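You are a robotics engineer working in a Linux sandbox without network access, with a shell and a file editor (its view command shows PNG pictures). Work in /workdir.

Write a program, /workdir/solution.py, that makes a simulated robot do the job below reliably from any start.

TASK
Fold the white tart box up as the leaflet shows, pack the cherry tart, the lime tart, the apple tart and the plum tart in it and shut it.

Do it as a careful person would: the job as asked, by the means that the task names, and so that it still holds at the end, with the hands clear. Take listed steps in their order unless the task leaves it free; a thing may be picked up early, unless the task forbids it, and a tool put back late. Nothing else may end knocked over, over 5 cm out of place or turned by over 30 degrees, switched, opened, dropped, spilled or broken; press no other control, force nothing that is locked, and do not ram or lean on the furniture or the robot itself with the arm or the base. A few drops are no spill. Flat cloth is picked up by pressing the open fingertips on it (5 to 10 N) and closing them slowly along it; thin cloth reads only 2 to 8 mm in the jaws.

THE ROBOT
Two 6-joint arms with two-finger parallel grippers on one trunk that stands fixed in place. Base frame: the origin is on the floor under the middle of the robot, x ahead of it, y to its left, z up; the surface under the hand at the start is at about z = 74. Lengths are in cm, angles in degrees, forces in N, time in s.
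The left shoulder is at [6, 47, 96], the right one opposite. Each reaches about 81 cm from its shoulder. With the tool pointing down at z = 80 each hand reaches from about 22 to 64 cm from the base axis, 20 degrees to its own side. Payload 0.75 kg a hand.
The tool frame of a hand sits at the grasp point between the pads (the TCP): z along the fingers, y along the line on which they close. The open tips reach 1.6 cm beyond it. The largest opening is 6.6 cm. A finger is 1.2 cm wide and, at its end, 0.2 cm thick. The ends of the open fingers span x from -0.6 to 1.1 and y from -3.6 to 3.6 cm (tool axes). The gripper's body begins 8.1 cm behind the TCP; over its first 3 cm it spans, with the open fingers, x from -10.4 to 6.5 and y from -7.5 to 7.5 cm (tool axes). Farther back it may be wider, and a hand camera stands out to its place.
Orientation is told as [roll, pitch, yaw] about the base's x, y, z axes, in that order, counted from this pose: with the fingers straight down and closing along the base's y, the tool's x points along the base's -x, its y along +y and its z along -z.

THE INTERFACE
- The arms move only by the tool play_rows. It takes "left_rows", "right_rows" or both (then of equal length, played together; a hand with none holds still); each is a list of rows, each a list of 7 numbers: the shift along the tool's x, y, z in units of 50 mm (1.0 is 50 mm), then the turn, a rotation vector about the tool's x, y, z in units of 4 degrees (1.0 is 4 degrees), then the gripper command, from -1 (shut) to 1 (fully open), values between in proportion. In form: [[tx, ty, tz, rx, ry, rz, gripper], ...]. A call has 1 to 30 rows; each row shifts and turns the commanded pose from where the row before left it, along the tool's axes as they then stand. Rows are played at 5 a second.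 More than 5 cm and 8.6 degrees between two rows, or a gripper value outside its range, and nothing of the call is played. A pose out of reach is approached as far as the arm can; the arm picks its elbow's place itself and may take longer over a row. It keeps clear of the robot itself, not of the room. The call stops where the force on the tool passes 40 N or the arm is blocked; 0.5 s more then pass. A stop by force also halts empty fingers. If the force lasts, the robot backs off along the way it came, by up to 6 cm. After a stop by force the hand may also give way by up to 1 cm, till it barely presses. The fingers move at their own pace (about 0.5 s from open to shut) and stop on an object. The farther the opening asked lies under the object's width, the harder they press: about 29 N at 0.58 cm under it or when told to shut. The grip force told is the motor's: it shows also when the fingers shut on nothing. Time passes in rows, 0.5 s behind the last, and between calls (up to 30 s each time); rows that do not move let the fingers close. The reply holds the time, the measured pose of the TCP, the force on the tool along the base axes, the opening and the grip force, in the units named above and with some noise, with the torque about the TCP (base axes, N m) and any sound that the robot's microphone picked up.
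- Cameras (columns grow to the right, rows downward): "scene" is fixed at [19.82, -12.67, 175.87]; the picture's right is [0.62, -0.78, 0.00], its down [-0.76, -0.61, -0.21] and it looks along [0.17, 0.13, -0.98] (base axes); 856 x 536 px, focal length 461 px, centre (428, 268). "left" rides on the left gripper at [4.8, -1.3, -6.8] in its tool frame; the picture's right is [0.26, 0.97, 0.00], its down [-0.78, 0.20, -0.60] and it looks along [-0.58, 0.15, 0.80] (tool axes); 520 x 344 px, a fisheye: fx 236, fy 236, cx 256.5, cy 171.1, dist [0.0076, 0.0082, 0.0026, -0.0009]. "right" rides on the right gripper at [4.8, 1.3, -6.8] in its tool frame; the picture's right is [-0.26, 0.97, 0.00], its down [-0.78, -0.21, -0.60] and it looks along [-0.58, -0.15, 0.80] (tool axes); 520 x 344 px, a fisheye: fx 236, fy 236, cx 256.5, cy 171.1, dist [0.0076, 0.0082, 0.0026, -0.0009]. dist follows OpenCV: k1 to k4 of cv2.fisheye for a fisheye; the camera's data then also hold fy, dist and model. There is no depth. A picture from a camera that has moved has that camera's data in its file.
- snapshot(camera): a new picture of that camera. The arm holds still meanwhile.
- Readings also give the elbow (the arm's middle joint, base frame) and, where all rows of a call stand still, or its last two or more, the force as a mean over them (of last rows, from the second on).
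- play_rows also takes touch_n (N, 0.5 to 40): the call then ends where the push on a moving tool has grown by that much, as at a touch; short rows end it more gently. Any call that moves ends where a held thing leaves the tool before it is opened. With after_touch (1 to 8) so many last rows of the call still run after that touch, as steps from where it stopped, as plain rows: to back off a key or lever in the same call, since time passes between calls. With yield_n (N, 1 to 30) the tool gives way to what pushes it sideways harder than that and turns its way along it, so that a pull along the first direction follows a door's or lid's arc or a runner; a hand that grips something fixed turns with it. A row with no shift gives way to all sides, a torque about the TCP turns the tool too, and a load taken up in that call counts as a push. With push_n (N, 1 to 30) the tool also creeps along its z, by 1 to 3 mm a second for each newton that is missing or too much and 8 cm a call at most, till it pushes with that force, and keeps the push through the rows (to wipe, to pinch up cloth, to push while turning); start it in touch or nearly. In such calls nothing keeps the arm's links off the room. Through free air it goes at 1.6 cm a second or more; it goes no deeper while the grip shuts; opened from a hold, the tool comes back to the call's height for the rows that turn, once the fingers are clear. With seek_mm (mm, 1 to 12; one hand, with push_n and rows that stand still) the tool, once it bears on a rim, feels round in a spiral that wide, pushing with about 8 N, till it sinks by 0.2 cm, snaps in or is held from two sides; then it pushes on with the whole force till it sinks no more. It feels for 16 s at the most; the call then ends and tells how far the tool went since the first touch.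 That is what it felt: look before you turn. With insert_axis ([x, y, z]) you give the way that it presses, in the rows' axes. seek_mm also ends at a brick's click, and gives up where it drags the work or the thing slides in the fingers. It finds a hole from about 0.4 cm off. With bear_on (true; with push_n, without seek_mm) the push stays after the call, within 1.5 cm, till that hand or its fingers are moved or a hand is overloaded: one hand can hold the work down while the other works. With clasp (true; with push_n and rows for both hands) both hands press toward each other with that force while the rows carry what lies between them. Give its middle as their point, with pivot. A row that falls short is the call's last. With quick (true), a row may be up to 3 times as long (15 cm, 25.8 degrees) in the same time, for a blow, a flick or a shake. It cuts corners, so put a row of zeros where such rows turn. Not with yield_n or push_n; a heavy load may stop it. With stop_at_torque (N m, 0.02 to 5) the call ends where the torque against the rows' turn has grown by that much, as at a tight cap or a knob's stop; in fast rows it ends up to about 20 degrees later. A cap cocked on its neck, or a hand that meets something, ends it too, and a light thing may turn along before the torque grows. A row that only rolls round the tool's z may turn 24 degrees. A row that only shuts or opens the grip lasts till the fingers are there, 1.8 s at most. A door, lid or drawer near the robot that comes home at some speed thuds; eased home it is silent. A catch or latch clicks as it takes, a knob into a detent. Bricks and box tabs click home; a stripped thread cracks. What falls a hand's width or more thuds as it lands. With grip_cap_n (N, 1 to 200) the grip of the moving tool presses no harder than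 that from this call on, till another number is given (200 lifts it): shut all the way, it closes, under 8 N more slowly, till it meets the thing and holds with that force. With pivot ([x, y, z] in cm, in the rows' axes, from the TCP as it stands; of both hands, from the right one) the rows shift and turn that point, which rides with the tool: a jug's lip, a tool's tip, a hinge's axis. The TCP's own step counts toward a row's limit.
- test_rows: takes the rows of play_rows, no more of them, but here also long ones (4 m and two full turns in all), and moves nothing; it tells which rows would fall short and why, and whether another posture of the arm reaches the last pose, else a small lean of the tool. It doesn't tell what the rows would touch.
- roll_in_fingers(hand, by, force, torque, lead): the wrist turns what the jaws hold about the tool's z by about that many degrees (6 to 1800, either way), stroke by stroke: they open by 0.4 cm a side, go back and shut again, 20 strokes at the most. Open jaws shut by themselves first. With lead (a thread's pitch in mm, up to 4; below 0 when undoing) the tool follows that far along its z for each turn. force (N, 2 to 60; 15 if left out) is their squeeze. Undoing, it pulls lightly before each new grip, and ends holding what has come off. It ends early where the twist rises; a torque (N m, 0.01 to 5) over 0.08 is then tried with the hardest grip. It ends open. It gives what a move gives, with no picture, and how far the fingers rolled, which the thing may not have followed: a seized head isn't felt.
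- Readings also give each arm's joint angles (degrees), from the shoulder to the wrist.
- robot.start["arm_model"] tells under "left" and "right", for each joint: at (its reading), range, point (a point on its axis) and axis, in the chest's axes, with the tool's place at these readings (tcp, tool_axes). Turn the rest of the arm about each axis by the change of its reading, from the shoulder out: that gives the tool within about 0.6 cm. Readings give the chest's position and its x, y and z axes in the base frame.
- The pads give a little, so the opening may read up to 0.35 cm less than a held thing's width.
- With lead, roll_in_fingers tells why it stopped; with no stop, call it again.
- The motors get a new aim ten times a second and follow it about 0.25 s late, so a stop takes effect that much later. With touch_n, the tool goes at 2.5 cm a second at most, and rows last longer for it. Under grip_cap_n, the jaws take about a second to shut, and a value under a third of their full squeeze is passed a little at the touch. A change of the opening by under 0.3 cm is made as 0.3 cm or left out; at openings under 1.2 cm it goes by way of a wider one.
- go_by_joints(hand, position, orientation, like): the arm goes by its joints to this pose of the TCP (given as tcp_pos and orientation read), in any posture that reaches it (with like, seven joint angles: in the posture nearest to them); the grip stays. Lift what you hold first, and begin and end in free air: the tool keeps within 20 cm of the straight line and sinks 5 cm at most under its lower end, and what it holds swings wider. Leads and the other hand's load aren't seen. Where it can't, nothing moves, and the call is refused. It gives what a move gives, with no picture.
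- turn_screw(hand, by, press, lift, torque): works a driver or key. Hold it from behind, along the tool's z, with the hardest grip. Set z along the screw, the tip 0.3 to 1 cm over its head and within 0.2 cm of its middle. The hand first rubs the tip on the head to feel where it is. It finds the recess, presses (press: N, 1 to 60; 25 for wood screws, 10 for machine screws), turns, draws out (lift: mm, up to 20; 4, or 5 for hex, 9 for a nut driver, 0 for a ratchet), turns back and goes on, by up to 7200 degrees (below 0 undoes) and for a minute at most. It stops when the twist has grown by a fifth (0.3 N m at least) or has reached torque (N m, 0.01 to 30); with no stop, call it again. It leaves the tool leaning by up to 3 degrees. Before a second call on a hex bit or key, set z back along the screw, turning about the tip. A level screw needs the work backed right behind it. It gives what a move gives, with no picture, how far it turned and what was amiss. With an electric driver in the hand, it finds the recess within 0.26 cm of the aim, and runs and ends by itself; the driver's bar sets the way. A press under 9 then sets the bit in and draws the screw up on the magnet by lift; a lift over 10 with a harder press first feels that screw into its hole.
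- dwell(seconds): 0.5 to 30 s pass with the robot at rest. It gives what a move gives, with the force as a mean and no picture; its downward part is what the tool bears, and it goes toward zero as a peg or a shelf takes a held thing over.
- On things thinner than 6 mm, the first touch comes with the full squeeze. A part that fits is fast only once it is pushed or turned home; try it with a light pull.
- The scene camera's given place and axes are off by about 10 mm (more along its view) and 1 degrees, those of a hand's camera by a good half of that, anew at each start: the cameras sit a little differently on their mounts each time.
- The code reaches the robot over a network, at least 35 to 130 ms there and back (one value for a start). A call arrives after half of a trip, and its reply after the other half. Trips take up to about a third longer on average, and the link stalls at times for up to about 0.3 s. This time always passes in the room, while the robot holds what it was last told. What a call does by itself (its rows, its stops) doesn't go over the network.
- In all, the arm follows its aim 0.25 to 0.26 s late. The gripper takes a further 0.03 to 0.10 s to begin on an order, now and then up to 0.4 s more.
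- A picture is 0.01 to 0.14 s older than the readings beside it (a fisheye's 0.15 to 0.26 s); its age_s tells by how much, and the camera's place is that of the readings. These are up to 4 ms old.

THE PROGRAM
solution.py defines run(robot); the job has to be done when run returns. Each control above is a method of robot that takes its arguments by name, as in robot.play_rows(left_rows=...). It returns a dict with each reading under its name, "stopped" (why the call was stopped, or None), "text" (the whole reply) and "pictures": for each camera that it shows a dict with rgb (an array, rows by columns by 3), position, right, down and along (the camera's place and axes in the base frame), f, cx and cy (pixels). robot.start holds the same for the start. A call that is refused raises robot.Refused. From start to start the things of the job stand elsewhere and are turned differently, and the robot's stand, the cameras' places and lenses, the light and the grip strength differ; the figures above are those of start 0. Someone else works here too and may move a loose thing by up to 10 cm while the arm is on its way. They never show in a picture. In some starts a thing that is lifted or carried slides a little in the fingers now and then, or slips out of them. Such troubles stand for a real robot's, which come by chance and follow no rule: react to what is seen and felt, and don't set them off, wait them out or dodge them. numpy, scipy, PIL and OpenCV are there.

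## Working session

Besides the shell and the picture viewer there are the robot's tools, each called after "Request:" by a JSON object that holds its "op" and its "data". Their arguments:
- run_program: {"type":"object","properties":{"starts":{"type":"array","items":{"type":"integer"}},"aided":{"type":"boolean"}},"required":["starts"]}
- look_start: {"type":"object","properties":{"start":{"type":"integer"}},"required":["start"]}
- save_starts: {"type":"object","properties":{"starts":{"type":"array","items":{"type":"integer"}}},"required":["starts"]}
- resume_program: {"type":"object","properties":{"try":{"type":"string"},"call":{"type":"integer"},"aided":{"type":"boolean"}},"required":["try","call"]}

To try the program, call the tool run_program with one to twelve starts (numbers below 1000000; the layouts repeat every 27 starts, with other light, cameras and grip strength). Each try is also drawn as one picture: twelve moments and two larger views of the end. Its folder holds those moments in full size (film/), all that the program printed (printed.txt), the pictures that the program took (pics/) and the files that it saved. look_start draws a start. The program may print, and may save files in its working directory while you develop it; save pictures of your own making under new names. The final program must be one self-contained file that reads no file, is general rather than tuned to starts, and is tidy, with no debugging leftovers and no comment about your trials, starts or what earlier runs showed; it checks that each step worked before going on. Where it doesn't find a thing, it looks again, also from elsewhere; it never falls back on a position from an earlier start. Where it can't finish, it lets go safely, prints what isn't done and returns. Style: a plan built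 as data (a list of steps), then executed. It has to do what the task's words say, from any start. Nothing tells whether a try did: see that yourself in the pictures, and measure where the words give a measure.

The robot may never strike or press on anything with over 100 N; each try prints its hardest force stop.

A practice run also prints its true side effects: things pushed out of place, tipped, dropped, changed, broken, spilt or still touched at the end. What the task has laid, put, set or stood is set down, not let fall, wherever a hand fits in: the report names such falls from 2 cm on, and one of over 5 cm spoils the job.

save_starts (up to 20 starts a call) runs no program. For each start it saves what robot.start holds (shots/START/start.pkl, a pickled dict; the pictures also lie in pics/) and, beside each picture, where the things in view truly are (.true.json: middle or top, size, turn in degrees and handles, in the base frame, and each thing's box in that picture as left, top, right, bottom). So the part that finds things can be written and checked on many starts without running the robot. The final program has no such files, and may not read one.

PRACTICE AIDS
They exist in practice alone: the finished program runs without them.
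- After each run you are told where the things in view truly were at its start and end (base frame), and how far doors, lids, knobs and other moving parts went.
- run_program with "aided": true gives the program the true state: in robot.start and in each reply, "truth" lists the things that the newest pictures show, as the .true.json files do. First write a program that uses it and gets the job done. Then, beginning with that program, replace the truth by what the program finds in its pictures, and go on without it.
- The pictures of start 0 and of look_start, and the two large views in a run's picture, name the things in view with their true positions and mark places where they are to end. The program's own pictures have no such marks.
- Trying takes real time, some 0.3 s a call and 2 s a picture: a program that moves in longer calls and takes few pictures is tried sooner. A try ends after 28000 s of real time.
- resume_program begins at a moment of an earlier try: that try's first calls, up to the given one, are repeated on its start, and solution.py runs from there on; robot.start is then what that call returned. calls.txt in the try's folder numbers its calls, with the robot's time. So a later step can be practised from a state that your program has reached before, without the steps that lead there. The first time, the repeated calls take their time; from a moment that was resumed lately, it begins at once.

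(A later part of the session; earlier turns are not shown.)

```bash
cd /workdir/src && ls -la && cat a_geo.py b_arm.py
```

```text
total 140
drwxr-xr-x 2 agent agent  4096 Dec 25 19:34 .
drwxr-xr-x 8 agent agent  4096 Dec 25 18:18 ..
-rw-r--r-- 1 agent agent  8256 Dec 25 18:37 a_geo.py
-rw-r--r-- 1 agent agent  8981 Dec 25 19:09 b_arm.py
-rw-r--r-- 1 agent agent 10575 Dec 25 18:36 c_see.py
-rw-r--r-- 1 agent agent  2545 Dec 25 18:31 cal.pkl
-rw-r--r-- 1 agent agent  6568 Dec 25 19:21 d_job.py
-rw-r--r-- 1 agent agent  9532 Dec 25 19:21 e_ops.py
-rw-r--r-- 1 agent agent  1556 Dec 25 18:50 fake.py
-rw-r--r-- 1 agent agent  1017 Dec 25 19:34 lg.py
-rwxr-xr-x 1 agent agent   239 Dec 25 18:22 mk.sh
-rw-r--r-- 1 agent agent   409 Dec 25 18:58 sn.py
-rw-r--r-- 1 agent agent   529 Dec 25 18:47 t10.py
-rw-r--r-- 1 agent agent   830 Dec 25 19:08 t11.py
-rw-r--r-- 1 agent agent  1645 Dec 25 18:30 t5.py
-rw-r--r-- 1 agent agent  1151 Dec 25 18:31 t6.py
-rw-r--r-- 1 agent agent  1053 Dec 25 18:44 t7.py
-rw-r--r-- 1 agent agent  1264 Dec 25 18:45 t8.py
-rw-r--r-- 1 agent agent  1100 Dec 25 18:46 t9.py
-rw-r--r-- 1 agent agent  3389 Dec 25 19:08 util.py
-rw-r--r-- 1 agent agent  1158 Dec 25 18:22 x1.py
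-rw-r--r-- 1 agent agent   162 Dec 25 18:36 x2.py
-rw-r--r-- 1 agent agent   586 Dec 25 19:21 x3.py
-rw-r--r-- 1 agent agent  1341 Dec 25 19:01 x4.py
-rw-r--r-- 1 agent agent  4961 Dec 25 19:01 z_dev.py
import cv2
import numpy as np
from scipy.linalg import block_diag
from scipy.spatial.transform import Rotation

TABLE = 74.0
CARD = 0.3
X, Y, Z = np.eye(3)
TOOL_DOWN = np.diag([-1.0, 1.0, -1.0])


# ---------------------------------------------------------------- geometry

def unit(v):
    return np.asarray(v, float) / np.linalg.norm(v)


def sin(deg):
    return np.sin(np.radians(deg))


def cos(deg):
    return np.cos(np.radians(deg))


def expm(v):
    return Rotation.from_rotvec(v).as_matrix()


def logm(R):
    return Rotation.from_matrix(R).as_rotvec()


def rot(axis, deg):
    x, y, z = unit(axis)
    K = np.array([[0, -z, y], [z, 0, -x], [-y, x, 0]])
    return np.eye(3) + sin(deg) * K + (1 - cos(deg)) * K @ K


def heading(deg):
    return np.array([cos(deg), sin(deg), 0.0])


def tool(along, closing):
    """Axes of a tool whose fingers point `along` and close as nearly as can be along `closing`."""
    z = unit(along)
    y = unit(closing - z * np.dot(closing, z))
    return np.c_[np.cross(y, z), y, z]


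class Camera:
    """A picture with the place and the lens it was taken with."""

    def __init__(self, picture):
        self.rgb = picture['rgb']
        self.at = np.array(picture['position'], float)
        axes = np.c_[picture['right'], picture['down'], picture['along']]
        self.R = Rotation.from_matrix(axes).as_matrix()
        self.f = np.array([picture['f'], picture.get('fy') or picture['f']], float)
        self.centre = np.array([picture['cx'], picture['cy']], float)
        self.fisheye = picture.get('model') == 'fisheye'
        self.dist = picture.get('dist')

    def stretch(self, angle):
        return 1 + sum(k * angle ** (2 * i + 2) for i, k in enumerate(self.dist))

    def project(self, points):
        q = (np.asarray(points, float) - self.at) @ self.R
        if not self.fisheye:
            return self.centre + self.f * q[..., :2] / np.maximum(q[..., 2:], 1e-3)
        r = np.linalg.norm(q[..., :2], axis=-1, keepdims=True) + 1e-9
        angle = np.arctan2(r, q[..., 2:])
        return self.centre + self.f * q[..., :2] / r * angle * self.stretch(angle)

    def rays(self, pixels):
        q = (np.asarray(pixels, float) - self.centre) / self.f
        r = np.linalg.norm(q, axis=-1, keepdims=True) + 1e-9
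        angle = r if self.fisheye else np.arctan(r)
        for _ in range(4 if self.fisheye else 0):
            angle = r / self.stretch(angle)
        return np.concatenate([q / r * np.sin(angle), np.cos(angle)], -1) @ self.R.T

    def on_level(self, pixels, z):
        d = self.rays(pixels)
        return self.at + d * (z - self.at[2]) / np.minimum(d[..., 2:], -1e-3)


def sample(image, pixels):
    """The image at these (rows, columns, 2) pixel places; zero outside it."""
    pixels = np.asarray(pixels, np.float32)
    return cv2.remap(image, pixels[..., 0], pixels[..., 1], cv2.INTER_LINEAR)


# ---------------------------------------------------------------- the box

def both_sides(half):
    return half + [(-u, v) for u, v in half[::-1]]


def blank_panels():
    """name: (parent, point on the crease, way from the crease to the free edge, convex outline).

    Places are (u, v) on the flat blank, from the middle of the floor; v runs toward the front wall.
    """
    panels = {
        'floor': (None, None, None, both_sides([(8.15, -8.15), (8.15, 8.15)])),
        'front': ('floor', (0, 8.15), (0, 1), both_sides([(8.15, 8.15), (8.15, 13.3)])),
        'rim': ('front', (0, 13.3), (0, 1), both_sides([(7.9, 13.3), (7.9, 13.9)])),
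        'inner': ('rim', (0, 13.9), (0, 1), both_sides([(7.9, 13.9), (7.6, 18.88)])),
        'back': ('floor', (0, -8.15), (0, -1), both_sides([(8.15, -13.25), (8.15, -8.15)])),
        'lid': ('back', (0, -13.25), (0, -1), both_sides([(7.65, -28.5), (7.65, -13.25)])),
        'flap': ('lid', (0, -28.5), (0, -1), both_sides([(6.05, -32.7), (7.3, -28.5)])),
    }
    side = [(8.15, -7.8), (13.3, -7.8), (13.3, 7.8), (8.15, 7.8)]
    ear = [(8.45, 7.8), (13.13, 7.8), (13.13, 11.7), (12.15, 13.72), (8.45, 13.72)]
    wing = [(7.65, -13.6), (9.3, -14.6), (10.75, -16.2), (12.08, -18.7), (12.08, -26.1), (7.65, -27.9)]
    tab = [(2.86, 18.8), (6.1, 18.8), (6.1, 19.2), (2.86, 19.2)]
    for s, sign in (('+', 1), ('-', -1)):
        panels['side' + s] = ('floor', (8.15 * sign, 0), (sign, 0), [(u * sign, v) for u, v in side])
        panels['wing' + s] = ('lid', (7.65 * sign, -21), (sign, 0), [(u * sign, v) for u, v in wing])
        panels['tab' + s] = ('inner', (4.5 * sign, 18.8), (0, 1), [(u * sign, v) for u, v in tab])
        for end, way in (('front', 1), ('back', -1)):
            outline = [(u * sign, v * way) for u, v in ear]
            panels[f'{end} ear{s}'] = ('side' + s, (10.8 * sign, 7.8 * way), (0, way), outline)
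    return panels


PANELS = blank_panels()
CREASES = list(PANELS)[1:]


def carried_by(name):
    """The creases between the floor and this panel."""
    return [] if name == 'floor' else carried_by(PANELS[name][0]) + [name]


class Slab:
    """A panel of the flat blank: the planes that bound it, and points round its outline."""

    def __init__(self, name):
        outline = np.c_[PANELS[name][3], np.zeros(len(PANELS[name][3]))]
        creases = [PANELS[other][1:3] for other in CREASES if name in (other, PANELS[other][0])]
        normals, limits, white, points, outward = [Z, -Z], [CARD, 0.0], [True, True], [], []
        for a, b in zip(outline, np.roll(outline, -1, axis=0)):
            normal = unit(np.cross(b - a, Z))
            normal *= np.sign(normal @ (a - outline.mean(axis=0)))
            normals.append(normal)
            limits.append(normal @ a)
            white.append(any(abs(((a + b)[:2] / 2 - at) @ way) < 0.01 for at, way in creases))
            count = max(int(np.linalg.norm(b - a) / 0.5), 1)
            points += [a + (b - a) * (i + 0.5) / count for i in range(count)]
            outward += [normal] * count
        self.normals, self.limits, self.white = np.array(normals), np.array(limits), np.array(white)
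        self.points, self.outward = np.array(points), np.array(outward)


SLABS = {name: Slab(name) for name in PANELS}


class Box:
    """Where the box lies, and how far each crease is folded (degrees)."""

    def __init__(self, x, y, yaw, fold=None):
        self.x, self.y, self.yaw = x, y, yaw
        self.fold = {name: 0.0 for name in CREASES} | (fold or {})

    def but(self, fold):
        return Box(self.x, self.y, self.yaw, self.fold | fold)

    @property
    def R(self):
        return rot(Z, self.yaw)

    def point(self, u, v, z=0.0):
        return np.array([self.x, self.y, TABLE]) + self.R @ [u, v, z]

    def frames(self):
        """For each panel, the turn and the shift that take it from the flat blank into the room."""
        frames = {'floor': (self.R, self.point(0, 0))}
        for name in CREASES:
            parent, crease, way, _ = PANELS[name]
            R, t = frames[parent]
            pivot = np.array([*crease, CARD / 2])
            turn = rot(np.cross([*way, 0], Z), self.fold[name])
            frames[name] = (R @ turn, t + R @ (pivot - turn @ pivot))
        return frames

    def trace(self, origin, rays, names=PANELS):
        """How far each ray runs before it meets a panel, and whether it meets white there or a cut edge."""
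        frames = self.frames()
        depth, white = np.full(len(rays), np.inf), np.zeros(len(rays), bool)
        for name in names:
            (R, t), slab = frames[name], SLABS[name]
            closing = (slab.normals @ R.T) @ rays.T + 1e-12
            reach = (slab.limits - slab.normals @ R.T @ (origin - t))[:, None] / closing
            entries = np.where(closing < 0, reach, 0)
            enter = entries.max(axis=0)
            hit = (enter < np.where(closing > 0, reach, np.inf).min(axis=0)) & (enter < depth)
            depth[hit], white[hit] = enter[hit], slab.white[entries[:, hit].argmax(axis=0)]
        return depth, white

    def distance(self, points):
        """How far each point is from the card, or a little less."""
        frames = self.frames()
        return np.min([((points - t) @ R @ SLABS[name].normals.T - SLABS[name].limits).max(axis=1)
                       for name, (R, t) in frames.items()], axis=0)
from a_geo import *  # dev


# ---------------------------------------------------------------- the arms

UPPER_ARM, FOREARM, HAND, CRANK = 30.59, 30.0, 19.97, 11.3
WIDE = 6.6
GIVE = 0.01 / np.array([1.2, 4.3, 3.2, 0.45, 1.2, 0.3])    # degrees per N cm
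STICTION = np.array([0.24, 0.52, 0.38, 0.15, 0.1, 0.25])    # degrees
SHOULDER = {'left': np.array([6.0, 47.0, 96.0]), 'right': np.array([6.0, -47.0, 96.0])}
OTHER = {'left': 'right', 'right': 'left'}


def joints_for(side, p, R):
    """Waist, upper arm and forearm (both from upright), forearm roll, wrist pitch and wrist roll, in degrees."""
    wrist = p - HAND * R[:, 2] - SHOULDER[side]
    d = min(np.linalg.norm(wrist), UPPER_ARM + FOREARM - 0.01)
    waist = np.degrees(np.arctan2(wrist[1], wrist[0]))
    upper = np.degrees(np.arctan2(np.hypot(*wrist[:2]), wrist[2])
                       - np.arccos((UPPER_ARM ** 2 + d * d - FOREARM ** 2) / (2 * UPPER_ARM * d)))
    elbow = 180 - np.degrees(np.arccos((UPPER_ARM ** 2 + FOREARM ** 2 - d * d) / (2 * UPPER_ARM * FOREARM)))
    M = (rot(Z, waist) @ rot(Y, upper + elbow)).T @ R
    hand = np.degrees([np.arctan2(M[1, 2], M[0, 2]), np.arccos(np.clip(M[2, 2], -1, 1)), np.arctan2(M[2, 1], -M[2, 0])])
    return np.r_[waist, upper, elbow, hand]


def chain(side, q):
    """The tool's place and axes at these joint angles, and how it moves with each joint (cm, radians)."""
    p, R, axes = SHOULDER[side], np.eye(3), []
    for angle, axis, length in zip(q, (Z, Y, Y, Z, Y, Z), (0, UPPER_ARM, FOREARM, 0, 0, HAND)):
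        axes.append((R @ axis, p))
        R = R @ rot(axis, angle)
        p = p + length * R[:, 2]
    return p, R, np.array([np.r_[np.cross(axis, p - at), axis] for axis, at in axes]).T


def hand_spheres(p, R, width):
    """Balls that hold the hand: middles and radii. The first six are the ends of the fingers."""
    finger = ((1.2, 0.2, 0.5), (0, 0.4, 0.7), (-1.5, 0.7, 0.9), (-3, 1.0, 1.2), (-5, 1.4, 1.6), (-7, 1.7, 1.9))
    balls = [[0.35, s * (width / 2 + out), z, r] for z, out, r in finger for s in (-1, 1)]
    balls += [[0, y, -9.5, 1.9] for y in range(-6, 7, 2)]
    balls += [[0, 0, z, 3.6] for z in (-12, -15, -18, -21)]
    balls += [[-8, 0, -9.8, 2.8], [-5, 0, -11.5, 2.0], [4.8, 0, -8, 2.2], [4.5, 0, -10, 2.2]]
    balls = np.array(balls)
    return p + balls[:, :3] @ R.T, balls[:, 3]


def hand_gap(one, two):
    (P, r), (Q, s) = hand_spheres(*one), hand_spheres(*two)
    return (np.linalg.norm(P[:, None] - Q, axis=2) - r[:, None] - s).min()


def ease(side, p, R):
    """How far this pose lies inside the arm's limits, in about centimetres; below zero it is not to be used."""
    q = joints_for(side, p, R)
    reach = np.linalg.norm(p - HAND * R[:, 2] - SHOULDER[side])
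    middles, radii = hand_spheres(p, R, WIDE)
    return min(59.6 - reach, (80 - q[1]) / 3, (123 - q[4]) / 3, (q[4] - 12) / 3, (170 - abs(q[5])) / 3,
               (168 - abs(q[3])) / 3, (middles[:, 0] - radii).min() - 12)


class Pose:
    """A point `tip` of the tool (tool axes) is to be at `point`, pushing on the room with `push` (N)."""

    def __init__(self, point, R, tip=(0, 0, 1.6), width=None, push=(0, 0, 0), rows=1, swing=False):
        self.R, self.tip, self.push = R, np.array(tip, float), np.array(push, float)
        self.p = np.array(point, float) - R @ self.tip
        self.width, self.rows, self.swing = width, rows, swing


class Arm:
    """One arm: turns poses in the room into rows, allowing for its soft joints and for what its readings miss."""

    def __init__(self, side, reply):
        self.side = side
        self.width = WIDE
        self.slack = np.zeros(6)
        self.errors = np.zeros(15)    # joint zeros, shoulder's shift, camera's shift and turn on its mount
        self.spread = np.diag(np.r_[1.0, 0.6, 0.6, 3.5, 1.5, 0.6, [0.45] * 3, [0.6] * 3, [0.6] * 3] ** 2)
        self.read(reply)
        self.restart()

    def read(self, reply):
        self.p = np.array(reply[self.side + '_tcp_pos'], float)
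        self.R = Rotation.from_euler('xyz', reply[self.side + '_orientation'], degrees=True).as_matrix() @ TOOL_DOWN
        self.opening = reply[self.side + '_width']
        self.force = np.array(reply[self.side + '_wrist_force'], float)
        self.torque = np.array(reply[self.side + '_torque'], float)

    def true_pose(self, p=None, R=None, errors=None):
        """Where the tool really is when it is read to be at this pose (the present one if none is given)."""
        errors = self.errors if errors is None else errors
        q = joints_for(self.side, *((self.p, self.R) if p is None else (p, R)))
        p, R, _ = chain(self.side, q + errors[:6])
        return p + errors[6:9], R

    def camera_pose(self, camera, p, R, errors):
        """Where a camera that was read at `camera`, with the tool at (p, R), really was."""
        at, axes = self.true_pose(p, R, errors)
        return (at + axes @ (R.T @ (camera[0] - p) + errors[9:12]),
                axes @ expm(np.radians(errors[12:])) @ R.T @ camera[1])

    def restart(self):
        """Go on from where the arm is read to be."""
        self.aim = self.p, self.R
        self.want = self.true_pose()
        self.push = np.zeros(3)

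    def route(self, poses, step, turn):
        """One (place, axes, opening, tip, push) for each row on the way through these poses."""
        (p0, R0), push0, width, way = self.want, self.push, self.width, []
        for pose in poses:
            width = width if pose.width is None else pose.width
            a, b = p0 + R0 @ pose.tip, pose.p + pose.R @ pose.tip
            if pose.swing:
                q0, q1 = joints_for(self.side, p0, R0), joints_for(self.side, pose.p, pose.R)
                marks = [chain(self.side, q0 + (q1 - q0) * t)[:2] for t in np.linspace(0, 1, 7)]
                marks = [(p + R @ pose.tip, R) for p, R in marks]
                for (point, _), z in zip(marks, np.linspace(a[2], b[2], 7)):
                    point[2] = max(point[2], z)
                marks[0], marks[-1] = (a, R0), (b, pose.R)
            else:
                marks = [(a, R0), (b, pose.R)]
            legs = [(a, b - a, Ra, logm(Ra.T @ Rb)) for (a, Ra), (b, Rb) in zip(marks, marks[1:])]
            needs = np.cumsum([0] + [max(np.linalg.norm(d) / step, np.degrees(np.linalg.norm(r)) / turn, 1e-6)
                                     for _, d, _, r in legs])
            count = max(pose.rows, int(np.ceil(needs[-1])))
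            for share in np.arange(1, count + 1) / count:
                at = np.interp(share * needs[-1], needs, np.arange(len(needs)))
                k = min(int(at), len(legs) - 1)
                start, shift, R, turned = legs[k]
                R = R @ expm(turned * (at - k))
                way.append((start + shift * (at - k) - R @ pose.tip, R, width, pose.tip,
                            push0 + (pose.push - push0) * share))
            p0, R0, push0 = pose.p, pose.R, pose.push
        return way

    def row(self, p, R, width, tip, push):
        """The row that takes the tool to this pose."""
        q, before = (joints_for(self.side, at - self.errors[6:9], axes) for at, axes in ((p, R), self.want))
        self.slack = np.clip(self.slack + (q - before) / 0.12, -1, 1)
        self.want, self.push, self.width = (p, R), push, width
        load = chain(self.side, q)[2].T @ np.r_[push, np.cross(R @ tip, push)]
        p, R, _ = chain(self.side, q - self.errors[:6] + GIVE * load + STICTION * self.slack)
        at, axes = self.aim
        shift, turn = axes.T @ (p - at), np.degrees(logm(axes.T @ R))
        over = max(1, np.linalg.norm(shift) / 4.95, np.linalg.norm(turn) / 8.5)
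        shift, turn = shift / over, turn / over
        self.aim = at + axes @ shift, axes @ expm(np.radians(turn))
        return [float(v) for v in (*shift / 5, *turn / 4, np.clip(2 * width / WIDE - 1, -1, 1))]


class Arms:
    """Both arms of the robot."""

    def __init__(self, robot):
        self.robot = robot
        self.arm = {side: Arm(side, robot.start) for side in SHOULDER}

    def __getitem__(self, side):
        return self.arm[side]

    def go(self, poses, step=3.5, turn=7.0, rest=0, **options):
        """Move the hands named in `poses` through their poses together. False if the move was stopped."""
        ways = {side: self[side].route(way, step, turn) for side, way in poses.items()}
        count = max(len(way) for way in ways.values()) + rest
        for first in range(0, count, 30):
            span = range(first, min(first + 30, count))
            rows = {side + '_rows': [self[side].row(*way[min(i, len(way) - 1)]) for i in span]
                    for side, way in ways.items()}
            reply = self.robot.play_rows(**rows, **options)
            for arm in self.arm.values():
                arm.read(reply)
            if reply['stopped'] or 'out of reach' in reply['text']:
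                for side in ways:
                    self[side].restart()
                return False
        return True
```

```bash
cd /workdir/src && cat c_see.py d_job.py
```

```text
from b_arm import *  # dev


# ---------------------------------------------------------------- seeing the box

class Stand:
    """The stand of the scene camera, which sits a little off its given place."""

    def __init__(self):
        self.errors = np.zeros(6)
        self.spread = np.diag(np.r_[[1.3] * 3, [1.2] * 3] ** 2)

    @staticmethod
    def camera_pose(camera, p, R, errors):
        return camera[0] + errors[:3], expm(np.radians(errors[3:])) @ camera[1]


class View(Camera):
    """A picture sorted into white card and brown wood, seen from where its carrier really holds the camera.

    `own` is what is left for this picture alone: a shift, a turn and the pixels by which white spills over.
    """

    OWN_DOUBT = np.r_[[0.06] * 3, [0.002] * 3, 0.5]

    def __init__(self, picture, carrier):
        super().__init__(picture)
        rgb = cv2.GaussianBlur(self.rgb.astype(np.float32), (0, 0), 0.7)
        red, self.blue = rgb[..., 0], np.ascontiguousarray(rgb[..., 2])
        ratio = (self.blue + 2) / (red + 2)
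        plain = np.abs(rgb[..., 1] - (red + self.blue) / 2) < 0.12 * red + 6
        self.card = np.clip((ratio - 0.55) / 0.15, 0, 1) * np.clip((self.blue - 45) / 25, 0, 1) * plain
        self.wood = np.clip((0.6 - ratio) / 0.12, 0, 1) * np.clip((red - 35) / 25, 0, 1)
        self.carrier = carrier
        self.read = (self.at, self.R), getattr(carrier, 'p', None), getattr(carrier, 'R', None)
        self.place(carrier.errors, np.zeros(7))
        nudged = [carrier.camera_pose(*self.read, carrier.errors + 0.01 * e) for e in np.eye(len(carrier.errors))]
        self.by_errors = np.array([np.r_[at - self.at, logm(R @ self.R.T)] for at, R in nudged]).T / 0.01

    def place(self, errors, own):
        at, R = self.carrier.camera_pose(*self.read, errors)
        self.own, self.at, self.R = own, at + own[:3], expm(own[3:6]) @ R

    def outline(self, box):
        """Points of the box at which white should end in this picture, their pixels, normals and panels."""
        frames = box.frames()
        points, outward, owner = [], [], []
        for index, (name, slab) in enumerate(SLABS.items()):
            R, t = frames[name]
            face = CARD if (self.at - t) @ R[:, 2] > CARD / 2 else 0.0
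            points.append((slab.points + face * Z) @ R.T + t)
            outward.append(np.c_[slab.outward @ R.T, np.cross(slab.outward, Z) @ R.T])
            owner += [index] * len(slab.points)
        points, outward, owner = np.vstack(points), np.vstack(outward), np.array(owner)
        pixels = self.project(points)
        tangent = self.project(points + 0.05 * outward[:, 3:]) - pixels
        normals = tangent[:, ::-1] * [1, -1] / (np.linalg.norm(tangent, axis=1, keepdims=True) + 1e-9)
        away = self.project(points + 0.05 * outward[:, :3]) - pixels
        normals *= np.sign((normals * away).sum(axis=1, keepdims=True))
        keep = ((pixels > 4) & (pixels < np.array(self.blue.shape[::-1]) - 5)).all(axis=1)
        points, pixels, normals, owner = points[keep], pixels[keep], normals[keep], owner[keep]
        probes = self.rays(np.vstack([pixels + k * normals for k in (-0.05, -2, 0.5, 2)]))
        depth, white = (a.reshape(4, -1) for a in box.trace(self.at, probes))
        seen = np.abs(depth[0] - np.linalg.norm(points - self.at, axis=1)) < 0.5
        keep = seen & white[1] & ~white[2] & ~white[3]
        return points[keep], pixels[keep], normals[keep], owner[keep]

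    def find_edges(self, pixels, normals, reach):
        """How many pixels out along each normal white gives way to brown, and how clearly."""
        steps = np.arange(-reach - 3, reach + 8)
        lines = pixels[:, None] + steps[:, None] * normals[:, None]
        blue, card, wood = (sample(image, lines) for image in (self.blue, self.card, self.wood))
        n = 2 * reach + 1
        drop = blue[:, :-2] - blue[:, 2:]
        brown = np.max([wood[:, k:k + n] for k in range(4, 10)], axis=0)
        clear = np.clip(drop[:, 2:2 + n] / (blue[:, 1:1 + n] + 20), 0, 1) * card[:, 1:1 + n] * brown
        peak = (drop[:, 2:2 + n] >= drop[:, 1:1 + n]) & (drop[:, 2:2 + n] >= drop[:, 3:3 + n])
        best = (clear * peak * np.exp(-(steps[3:3 + n] / reach) ** 2)).argmax(axis=1)
        rows = np.arange(len(best))
        a, b, c = (drop[rows, best + k] for k in (1, 2, 3))
        offset = best - reach + np.clip((a - c) / (2 * (a - 2 * b + c) - 1e-6), -0.5, 0.5)
        return offset, (clear * peak)[rows, best] > 0.15


def fit(box, views, doubt, reaches=(30, 20, 14, 9, 6, 4, 3, 3), learn=False):
    """The box that lays its outline best on the pictures, and the share of that outline that was found.

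    doubt: how far 'place' (cm), 'yaw' and each named crease (degrees) may be from what `box` says.
    With learn, a good fit also teaches the arms and the stand their errors.
    """
    names = [name for name in CREASES if doubt.get(name)]
    moved = np.array([[name in carried_by(panel) for name in names] for panel in PANELS], float)
    carriers = list(dict.fromkeys(view.carrier for view in views))
    means = ([np.r_[box.x, box.y, box.yaw, [box.fold[name] for name in names]]]
             + [carrier.errors for carrier in carriers] + [np.zeros(7) for _ in views])
    spreads = ([np.diag(np.r_[doubt['place'], doubt['place'], doubt['yaw'], [doubt[name] for name in names]] ** 2.0)]
               + [carrier.spread for carrier in carriers] + [np.diag(View.OWN_DOUBT ** 2) for _ in views])
    ends = np.cumsum([len(mean) for mean in means])
    part = {key: slice(end - len(mean), end) for key, mean, end in zip(['box'] + carriers + views, means, ends)}
    start, firmness = np.concatenate(means), np.linalg.inv(block_diag(*spreads))
    state = start
    for reach in reaches:
        H, g = firmness.copy(), firmness @ (start - state)
        frames, found, expected = box.frames(), 0, 0
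        for view in views:
            view.place(state[part[view.carrier]], state[part[view]])
            points, pixels, normals, owner = view.outline(box)
            if len(points) < 5:
                continue
            offset, clear = view.find_edges(pixels, normals, reach if view.fisheye else max(reach // 2, 3))
            offset -= view.own[6]
            slope = np.stack([((view.project(points + 0.01 * e) - pixels) * normals).sum(axis=1) / 0.01
                              for e in (X, Y, Z)], axis=1)
            J = np.zeros((len(points), len(state)))
            J[:, :2] = slope[:, :2]
            J[:, 2] = np.radians(np.cross(points - box.point(0, 0), slope)[:, 2])
            for j, name in enumerate(names):
                (R, t), (_, crease, way, _) = frames[name], PANELS[name]
                lever = points - (R @ [*crease, CARD / 2] + t)
                J[:, 3 + j] = np.radians(np.cross(lever, slope) @ R @ np.cross([*way, 0], Z)) * moved[owner, j]
            by_camera = np.c_[-slope, -np.cross(points - view.at, slope)]
            J[:, part[view]] = np.c_[by_camera, np.ones(len(points))]
            J[:, part[view.carrier]] = by_camera @ view.by_errors
            scale = reach / 4 if view.fisheye else max(reach / 8, 0.6)
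            weight = clear / (1 + (offset / scale) ** 2) / (2 * scale) ** 2
            H += J.T @ (J * weight[:, None])
            g += J.T @ (offset * weight)
            bare = (sample(view.card + view.wood, [pixels - 3 * normals, pixels + 3 * normals]) > 0.5).all(axis=0)
            found += (bare & clear & (np.abs(offset) < 2)).sum()
            expected += bare.sum()
        state = state + np.linalg.solve(H, g)
        box = Box(*state[:3], box.fold | dict(zip(names, state[3:])))
    share, spread = found / max(expected, 40), np.linalg.inv(H)
    for view in views:
        view.place(state[part[view.carrier]], state[part[view]])
    if learn and share > 0.6:
        for carrier in carriers:
            carrier.errors, carrier.spread = state[part[carrier]], spread[part[carrier], part[carrier]]
    return box, share


def search(box, view, turns, within):
    """The place on the table, and the one of these yaws, at which the box's shape matches the picture best."""
    cell, half = 0.5, 36
    ticks = np.arange(-half, half + cell, cell)
    wide = np.arange(-half - within, half + within + cell, cell)

    def ground(steps):
        x, y = np.meshgrid(box.x + steps, box.y + steps, indexing='ij')
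        return np.stack([x, y, np.full_like(x, TABLE)], axis=-1)

    seen = sample(view.card - view.wood, view.project(ground(wide)))
    rays = (ground(ticks) - view.at).reshape(-1, 3)
    best = (-np.inf, box)
    for yaw in turns:
        turned = Box(box.x, box.y, yaw, box.fold)
        shape = turned.trace(view.at, rays)[1].reshape(len(ticks), -1).astype(np.float32)
        ring = cv2.dilate(shape, np.ones((9, 9))) - shape
        score = cv2.matchTemplate(seen, shape - ring, cv2.TM_CCORR)
        i, j = np.unravel_index(score.argmax(), score.shape)
        if score[i, j] > best[0]:
            best = score[i, j], Box(box.x - within + i * cell, box.y - within + j * cell, yaw, box.fold)
    return best[1]


def scan(box, views, names, angles):
    """The box with these creases all at the one of these angles that matches the pictures best."""
    moving = [panel for panel in PANELS if set(names) & set(carried_by(panel))]
    trials = [box.but(dict.fromkeys(names, angle)) for angle in angles]
    scores = np.zeros(len(trials))
    corners = np.vstack([SLABS[panel].points[::4] @ R.T + t for trial in trials[::3] + trials[-1:]
                         for panel, (R, t) in trial.frames().items() if panel in moving])
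    for view in views:
        pixels = view.project(corners)
        low = np.maximum(pixels.min(axis=0) - 6, 0)
        high = np.minimum(pixels.max(axis=0) + 6, np.array(view.blue.shape[::-1]) - 1)
        if (high - low).min() < 4:
            continue
        pitch = max(np.sqrt(np.prod(high - low) / 5000), 1)
        pixels = np.stack(np.meshgrid(*(np.arange(a, b, pitch) for a, b in zip(low, high))), axis=-1)
        ahead = view.on_level(pixels, TABLE)[..., 0]
        evidence = (sample(view.card, pixels) * ((ahead > 27) & (ahead < 62)) - sample(view.wood, pixels)).ravel()
        rays = view.rays(pixels).reshape(-1, 3)
        rest_depth, rest_white = box.trace(view.at, rays, [panel for panel in PANELS if panel not in moving])
        for k, trial in enumerate(trials):
            depth, white = trial.trace(view.at, rays, moving)
            scores[k] += evidence[np.where(depth < rest_depth, white, rest_white)].sum() * pitch ** 2
    return trials[scores.argmax()]
from c_see import *  # dev
log = print  # dev


# ---------------------------------------------------------------- looking and getting about

TIP_X, TIP_HALF, TIP_Z = 0.45, 0.5, 1.6
SIGN = {'left': 1, 'right': -1}


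class Failed(Exception):
    """A step could not be done."""


def facing(camera_heading, lean_heading=0.0, lean=0.0):
    """Tool axes with the hand's camera tipped toward one heading and the fingers leaning toward another."""
    return rot(heading(lean_heading - 90), lean) @ rot(Z, camera_heading) @ TOOL_DOWN


def fingertip(R, finger=0, width=0.0):
    """The lowest place of a finger's end (finger: +1 or -1 along the tool's y, 0 for between them)."""
    return np.array([TIP_X - TIP_HALF * np.clip(R[2, 0] / 0.05, -1, 1), finger * width / 2, TIP_Z])


def raised(pose, z):
    """The same pose with the TCP no lower than z."""
    return Pose(np.r_[pose.p[:2], max(pose.p[2], z)], pose.R, (0, 0, 0), pose.width)


class Stance:
    """A way to hold the hand, in the box's axes: where its camera looks, and where and how far its fingers lean."""

    def __init__(self, box, look, toward=0.0, lean=0.0):
        self.box, self.R = box, facing(box.yaw + look, box.yaw + toward, lean)

    def at(self, u, v, z, width, finger=(0, 0, 0), push=(0, 0, 0), command=None, rows=1):
        """The end of the finger on the side `finger` (or the place between the two) is at (u, v, z)."""
        which = np.sign(np.round(self.R[:, 1] @ self.box.R @ finger, 3))
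        return Pose(self.box.point(u, v, z), self.R, fingertip(self.R, which, width),
                    width if command is None else command, self.box.R @ push, rows)


class Job:
    """The robot, and what it knows of the box."""

    def __init__(self, robot):
        self.robot = robot
        self.arms = Arms(robot)
        self.stand = Stand()
        self.box = None

    def hand(self, end):
        """The hand that is nearer to the box's front (end = 1) or to its lid (end = -1)."""
        return 'left' if end * cos(self.box.yaw) > 0 else 'right'

    @property
    def near(self):
        """The sign of u on the robot's side of the box."""
        return -np.sign(cos(self.box.yaw))

    def view(self, camera):
        picture = self.robot.snapshot(camera=camera)['pictures'][camera]
        return View(picture, self.stand if camera == 'scene' else self.arms[camera])

    def look(self, cameras, scans=()):
        """Bring the box up to date from new pictures. scans: (creases, angles to try) for what may have moved far."""
        views = [self.view(camera) for camera in cameras]
        doubt = {name: 1.5 for name, angle in self.box.fold.items() if abs(angle) > 2} | {'place': 1.5, 'yaw': 3}
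        doubt |= {name: 6 for names, _ in scans for name in names}
        box = self.box
        for reaches in ((24, 16, 10, 6), (10, 6, 4, 3, 3)):
            for names, angles in scans:
                box = scan(box, views, names, angles)
            box, share = fit(box, views, doubt, reaches)
        log('   SEE', np.array([box.x, box.y, box.yaw]), {k: round(float(v), 1) for k, v in box.fold.items() if abs(v) > .9}, round(share, 2))  # log
        self.box = box
        return share

    def room(self, side, way):
        """The least room that a hand has on its way, from the box and from the other hand."""
        other = self.arms[OTHER[side]]
        least = np.inf
        for p, R, width, *_ in way:
            middles, radii = hand_spheres(p, R, width)
            least = min(least, (self.box.distance(middles) - radii).min(),
                        hand_gap((p, R, width), (*other.want, other.width)) - 1, ease(side, p, R) + 2)
        return least

    def way_to(self, side, pose):
        """Poses that take a hand to `pose` over whatever is in between."""
        arm = self.arms[side]
        here = Pose(*arm.want, (0, 0, 0))
        best = (-np.inf, None)
        for z in TABLE + np.array([8, 11, 14, 18, 22, 27]):
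            up, over = raised(here, z), raised(pose, z)
            over.swing = True
            way = ([up] if here.p[2] < z - 0.5 else []) + [over]
            room = self.room(side, arm.route(way, 3, 10)[int(max(z - here.p[2], 0) / 3):])
            way += [pose] if pose.p[2] < z else []
            if room > best[0] + 0.3:
                best = room, way
            if room > 1.5:
                break
        return best[1]

    def travel(self, **poses):
        self.arms.go({side: self.way_to(side, pose) for side, pose in poses.items()}, step=4.5, turn=8, rest=2)

    def let_go(self, side):
        """Open a hand and lift it straight up from wherever it is."""
        arm = self.arms[side]
        for _ in range(2):
            here = Pose(*arm.want, (0, 0, 0), WIDE)
            if self.arms.go({side: [raised(here, max(TABLE + 12, here.p[2] + 3))]}, step=1, rest=2):
                return
        raise Failed(f'the {side} hand is caught')

    def parked(self, side):
        """Out of the other hand's way, with the box in view."""
        point = np.array([27, 31 * SIGN[side], TABLE + 20])
        toward = self.box.point(0, 0) - point
        return Pose(point, facing(np.degrees(np.arctan2(toward[1], toward[0]))), width=WIDE)

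    def park(self, *sides):
        poses = {side: self.parked(side) for side in sides}
        poses = {side: pose for side, pose in poses.items() if np.linalg.norm(pose.p - self.arms[side].want[0]) > 2}
        if poses:
            self.travel(**poses)


def find_box(job):
    """Find the flat blank, and learn from it where the hands and the cameras really are."""
    pictures = job.robot.start['pictures']
    views = [View(pictures['scene'], job.stand)] + [View(pictures[side], job.arms[side]) for side in SIGN]
    doubt = {'place': 3, 'yaw': 6}
    job.box, _ = fit(search(Box(45, 2, 0), views[0], range(-90, 270, 6), 16), views[:1], doubt)
    middle = np.clip(job.box.point(0, -6)[1], -6, 6)
    for x, y, z, camera, lean_heading, lean in ((33, 15, 11, -15, 0, 0), (44, 13, 9, -80, 0, 30),
                                                (37, 14, 9, -100, 180, 25), (48, 15, 11, -165, -45, 15)):
        job.travel(**{side: Pose([x, middle + y * sign, TABLE + z], facing(camera * sign, lean_heading * sign, lean))
                      for side, sign in SIGN.items()})
        views += [job.view(side) for side in SIGN]
    job.box, share = fit(job.box, views, doubt, (40, 30, 30, 20, 20, 14, 9, 6, 4, 3, 3), learn=True)
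    log('   CAL', np.array([job.box.x, job.box.y, job.box.yaw]), round(share, 2), *(job.arms[h].errors.round(1) for h in SIGN))  # log
```

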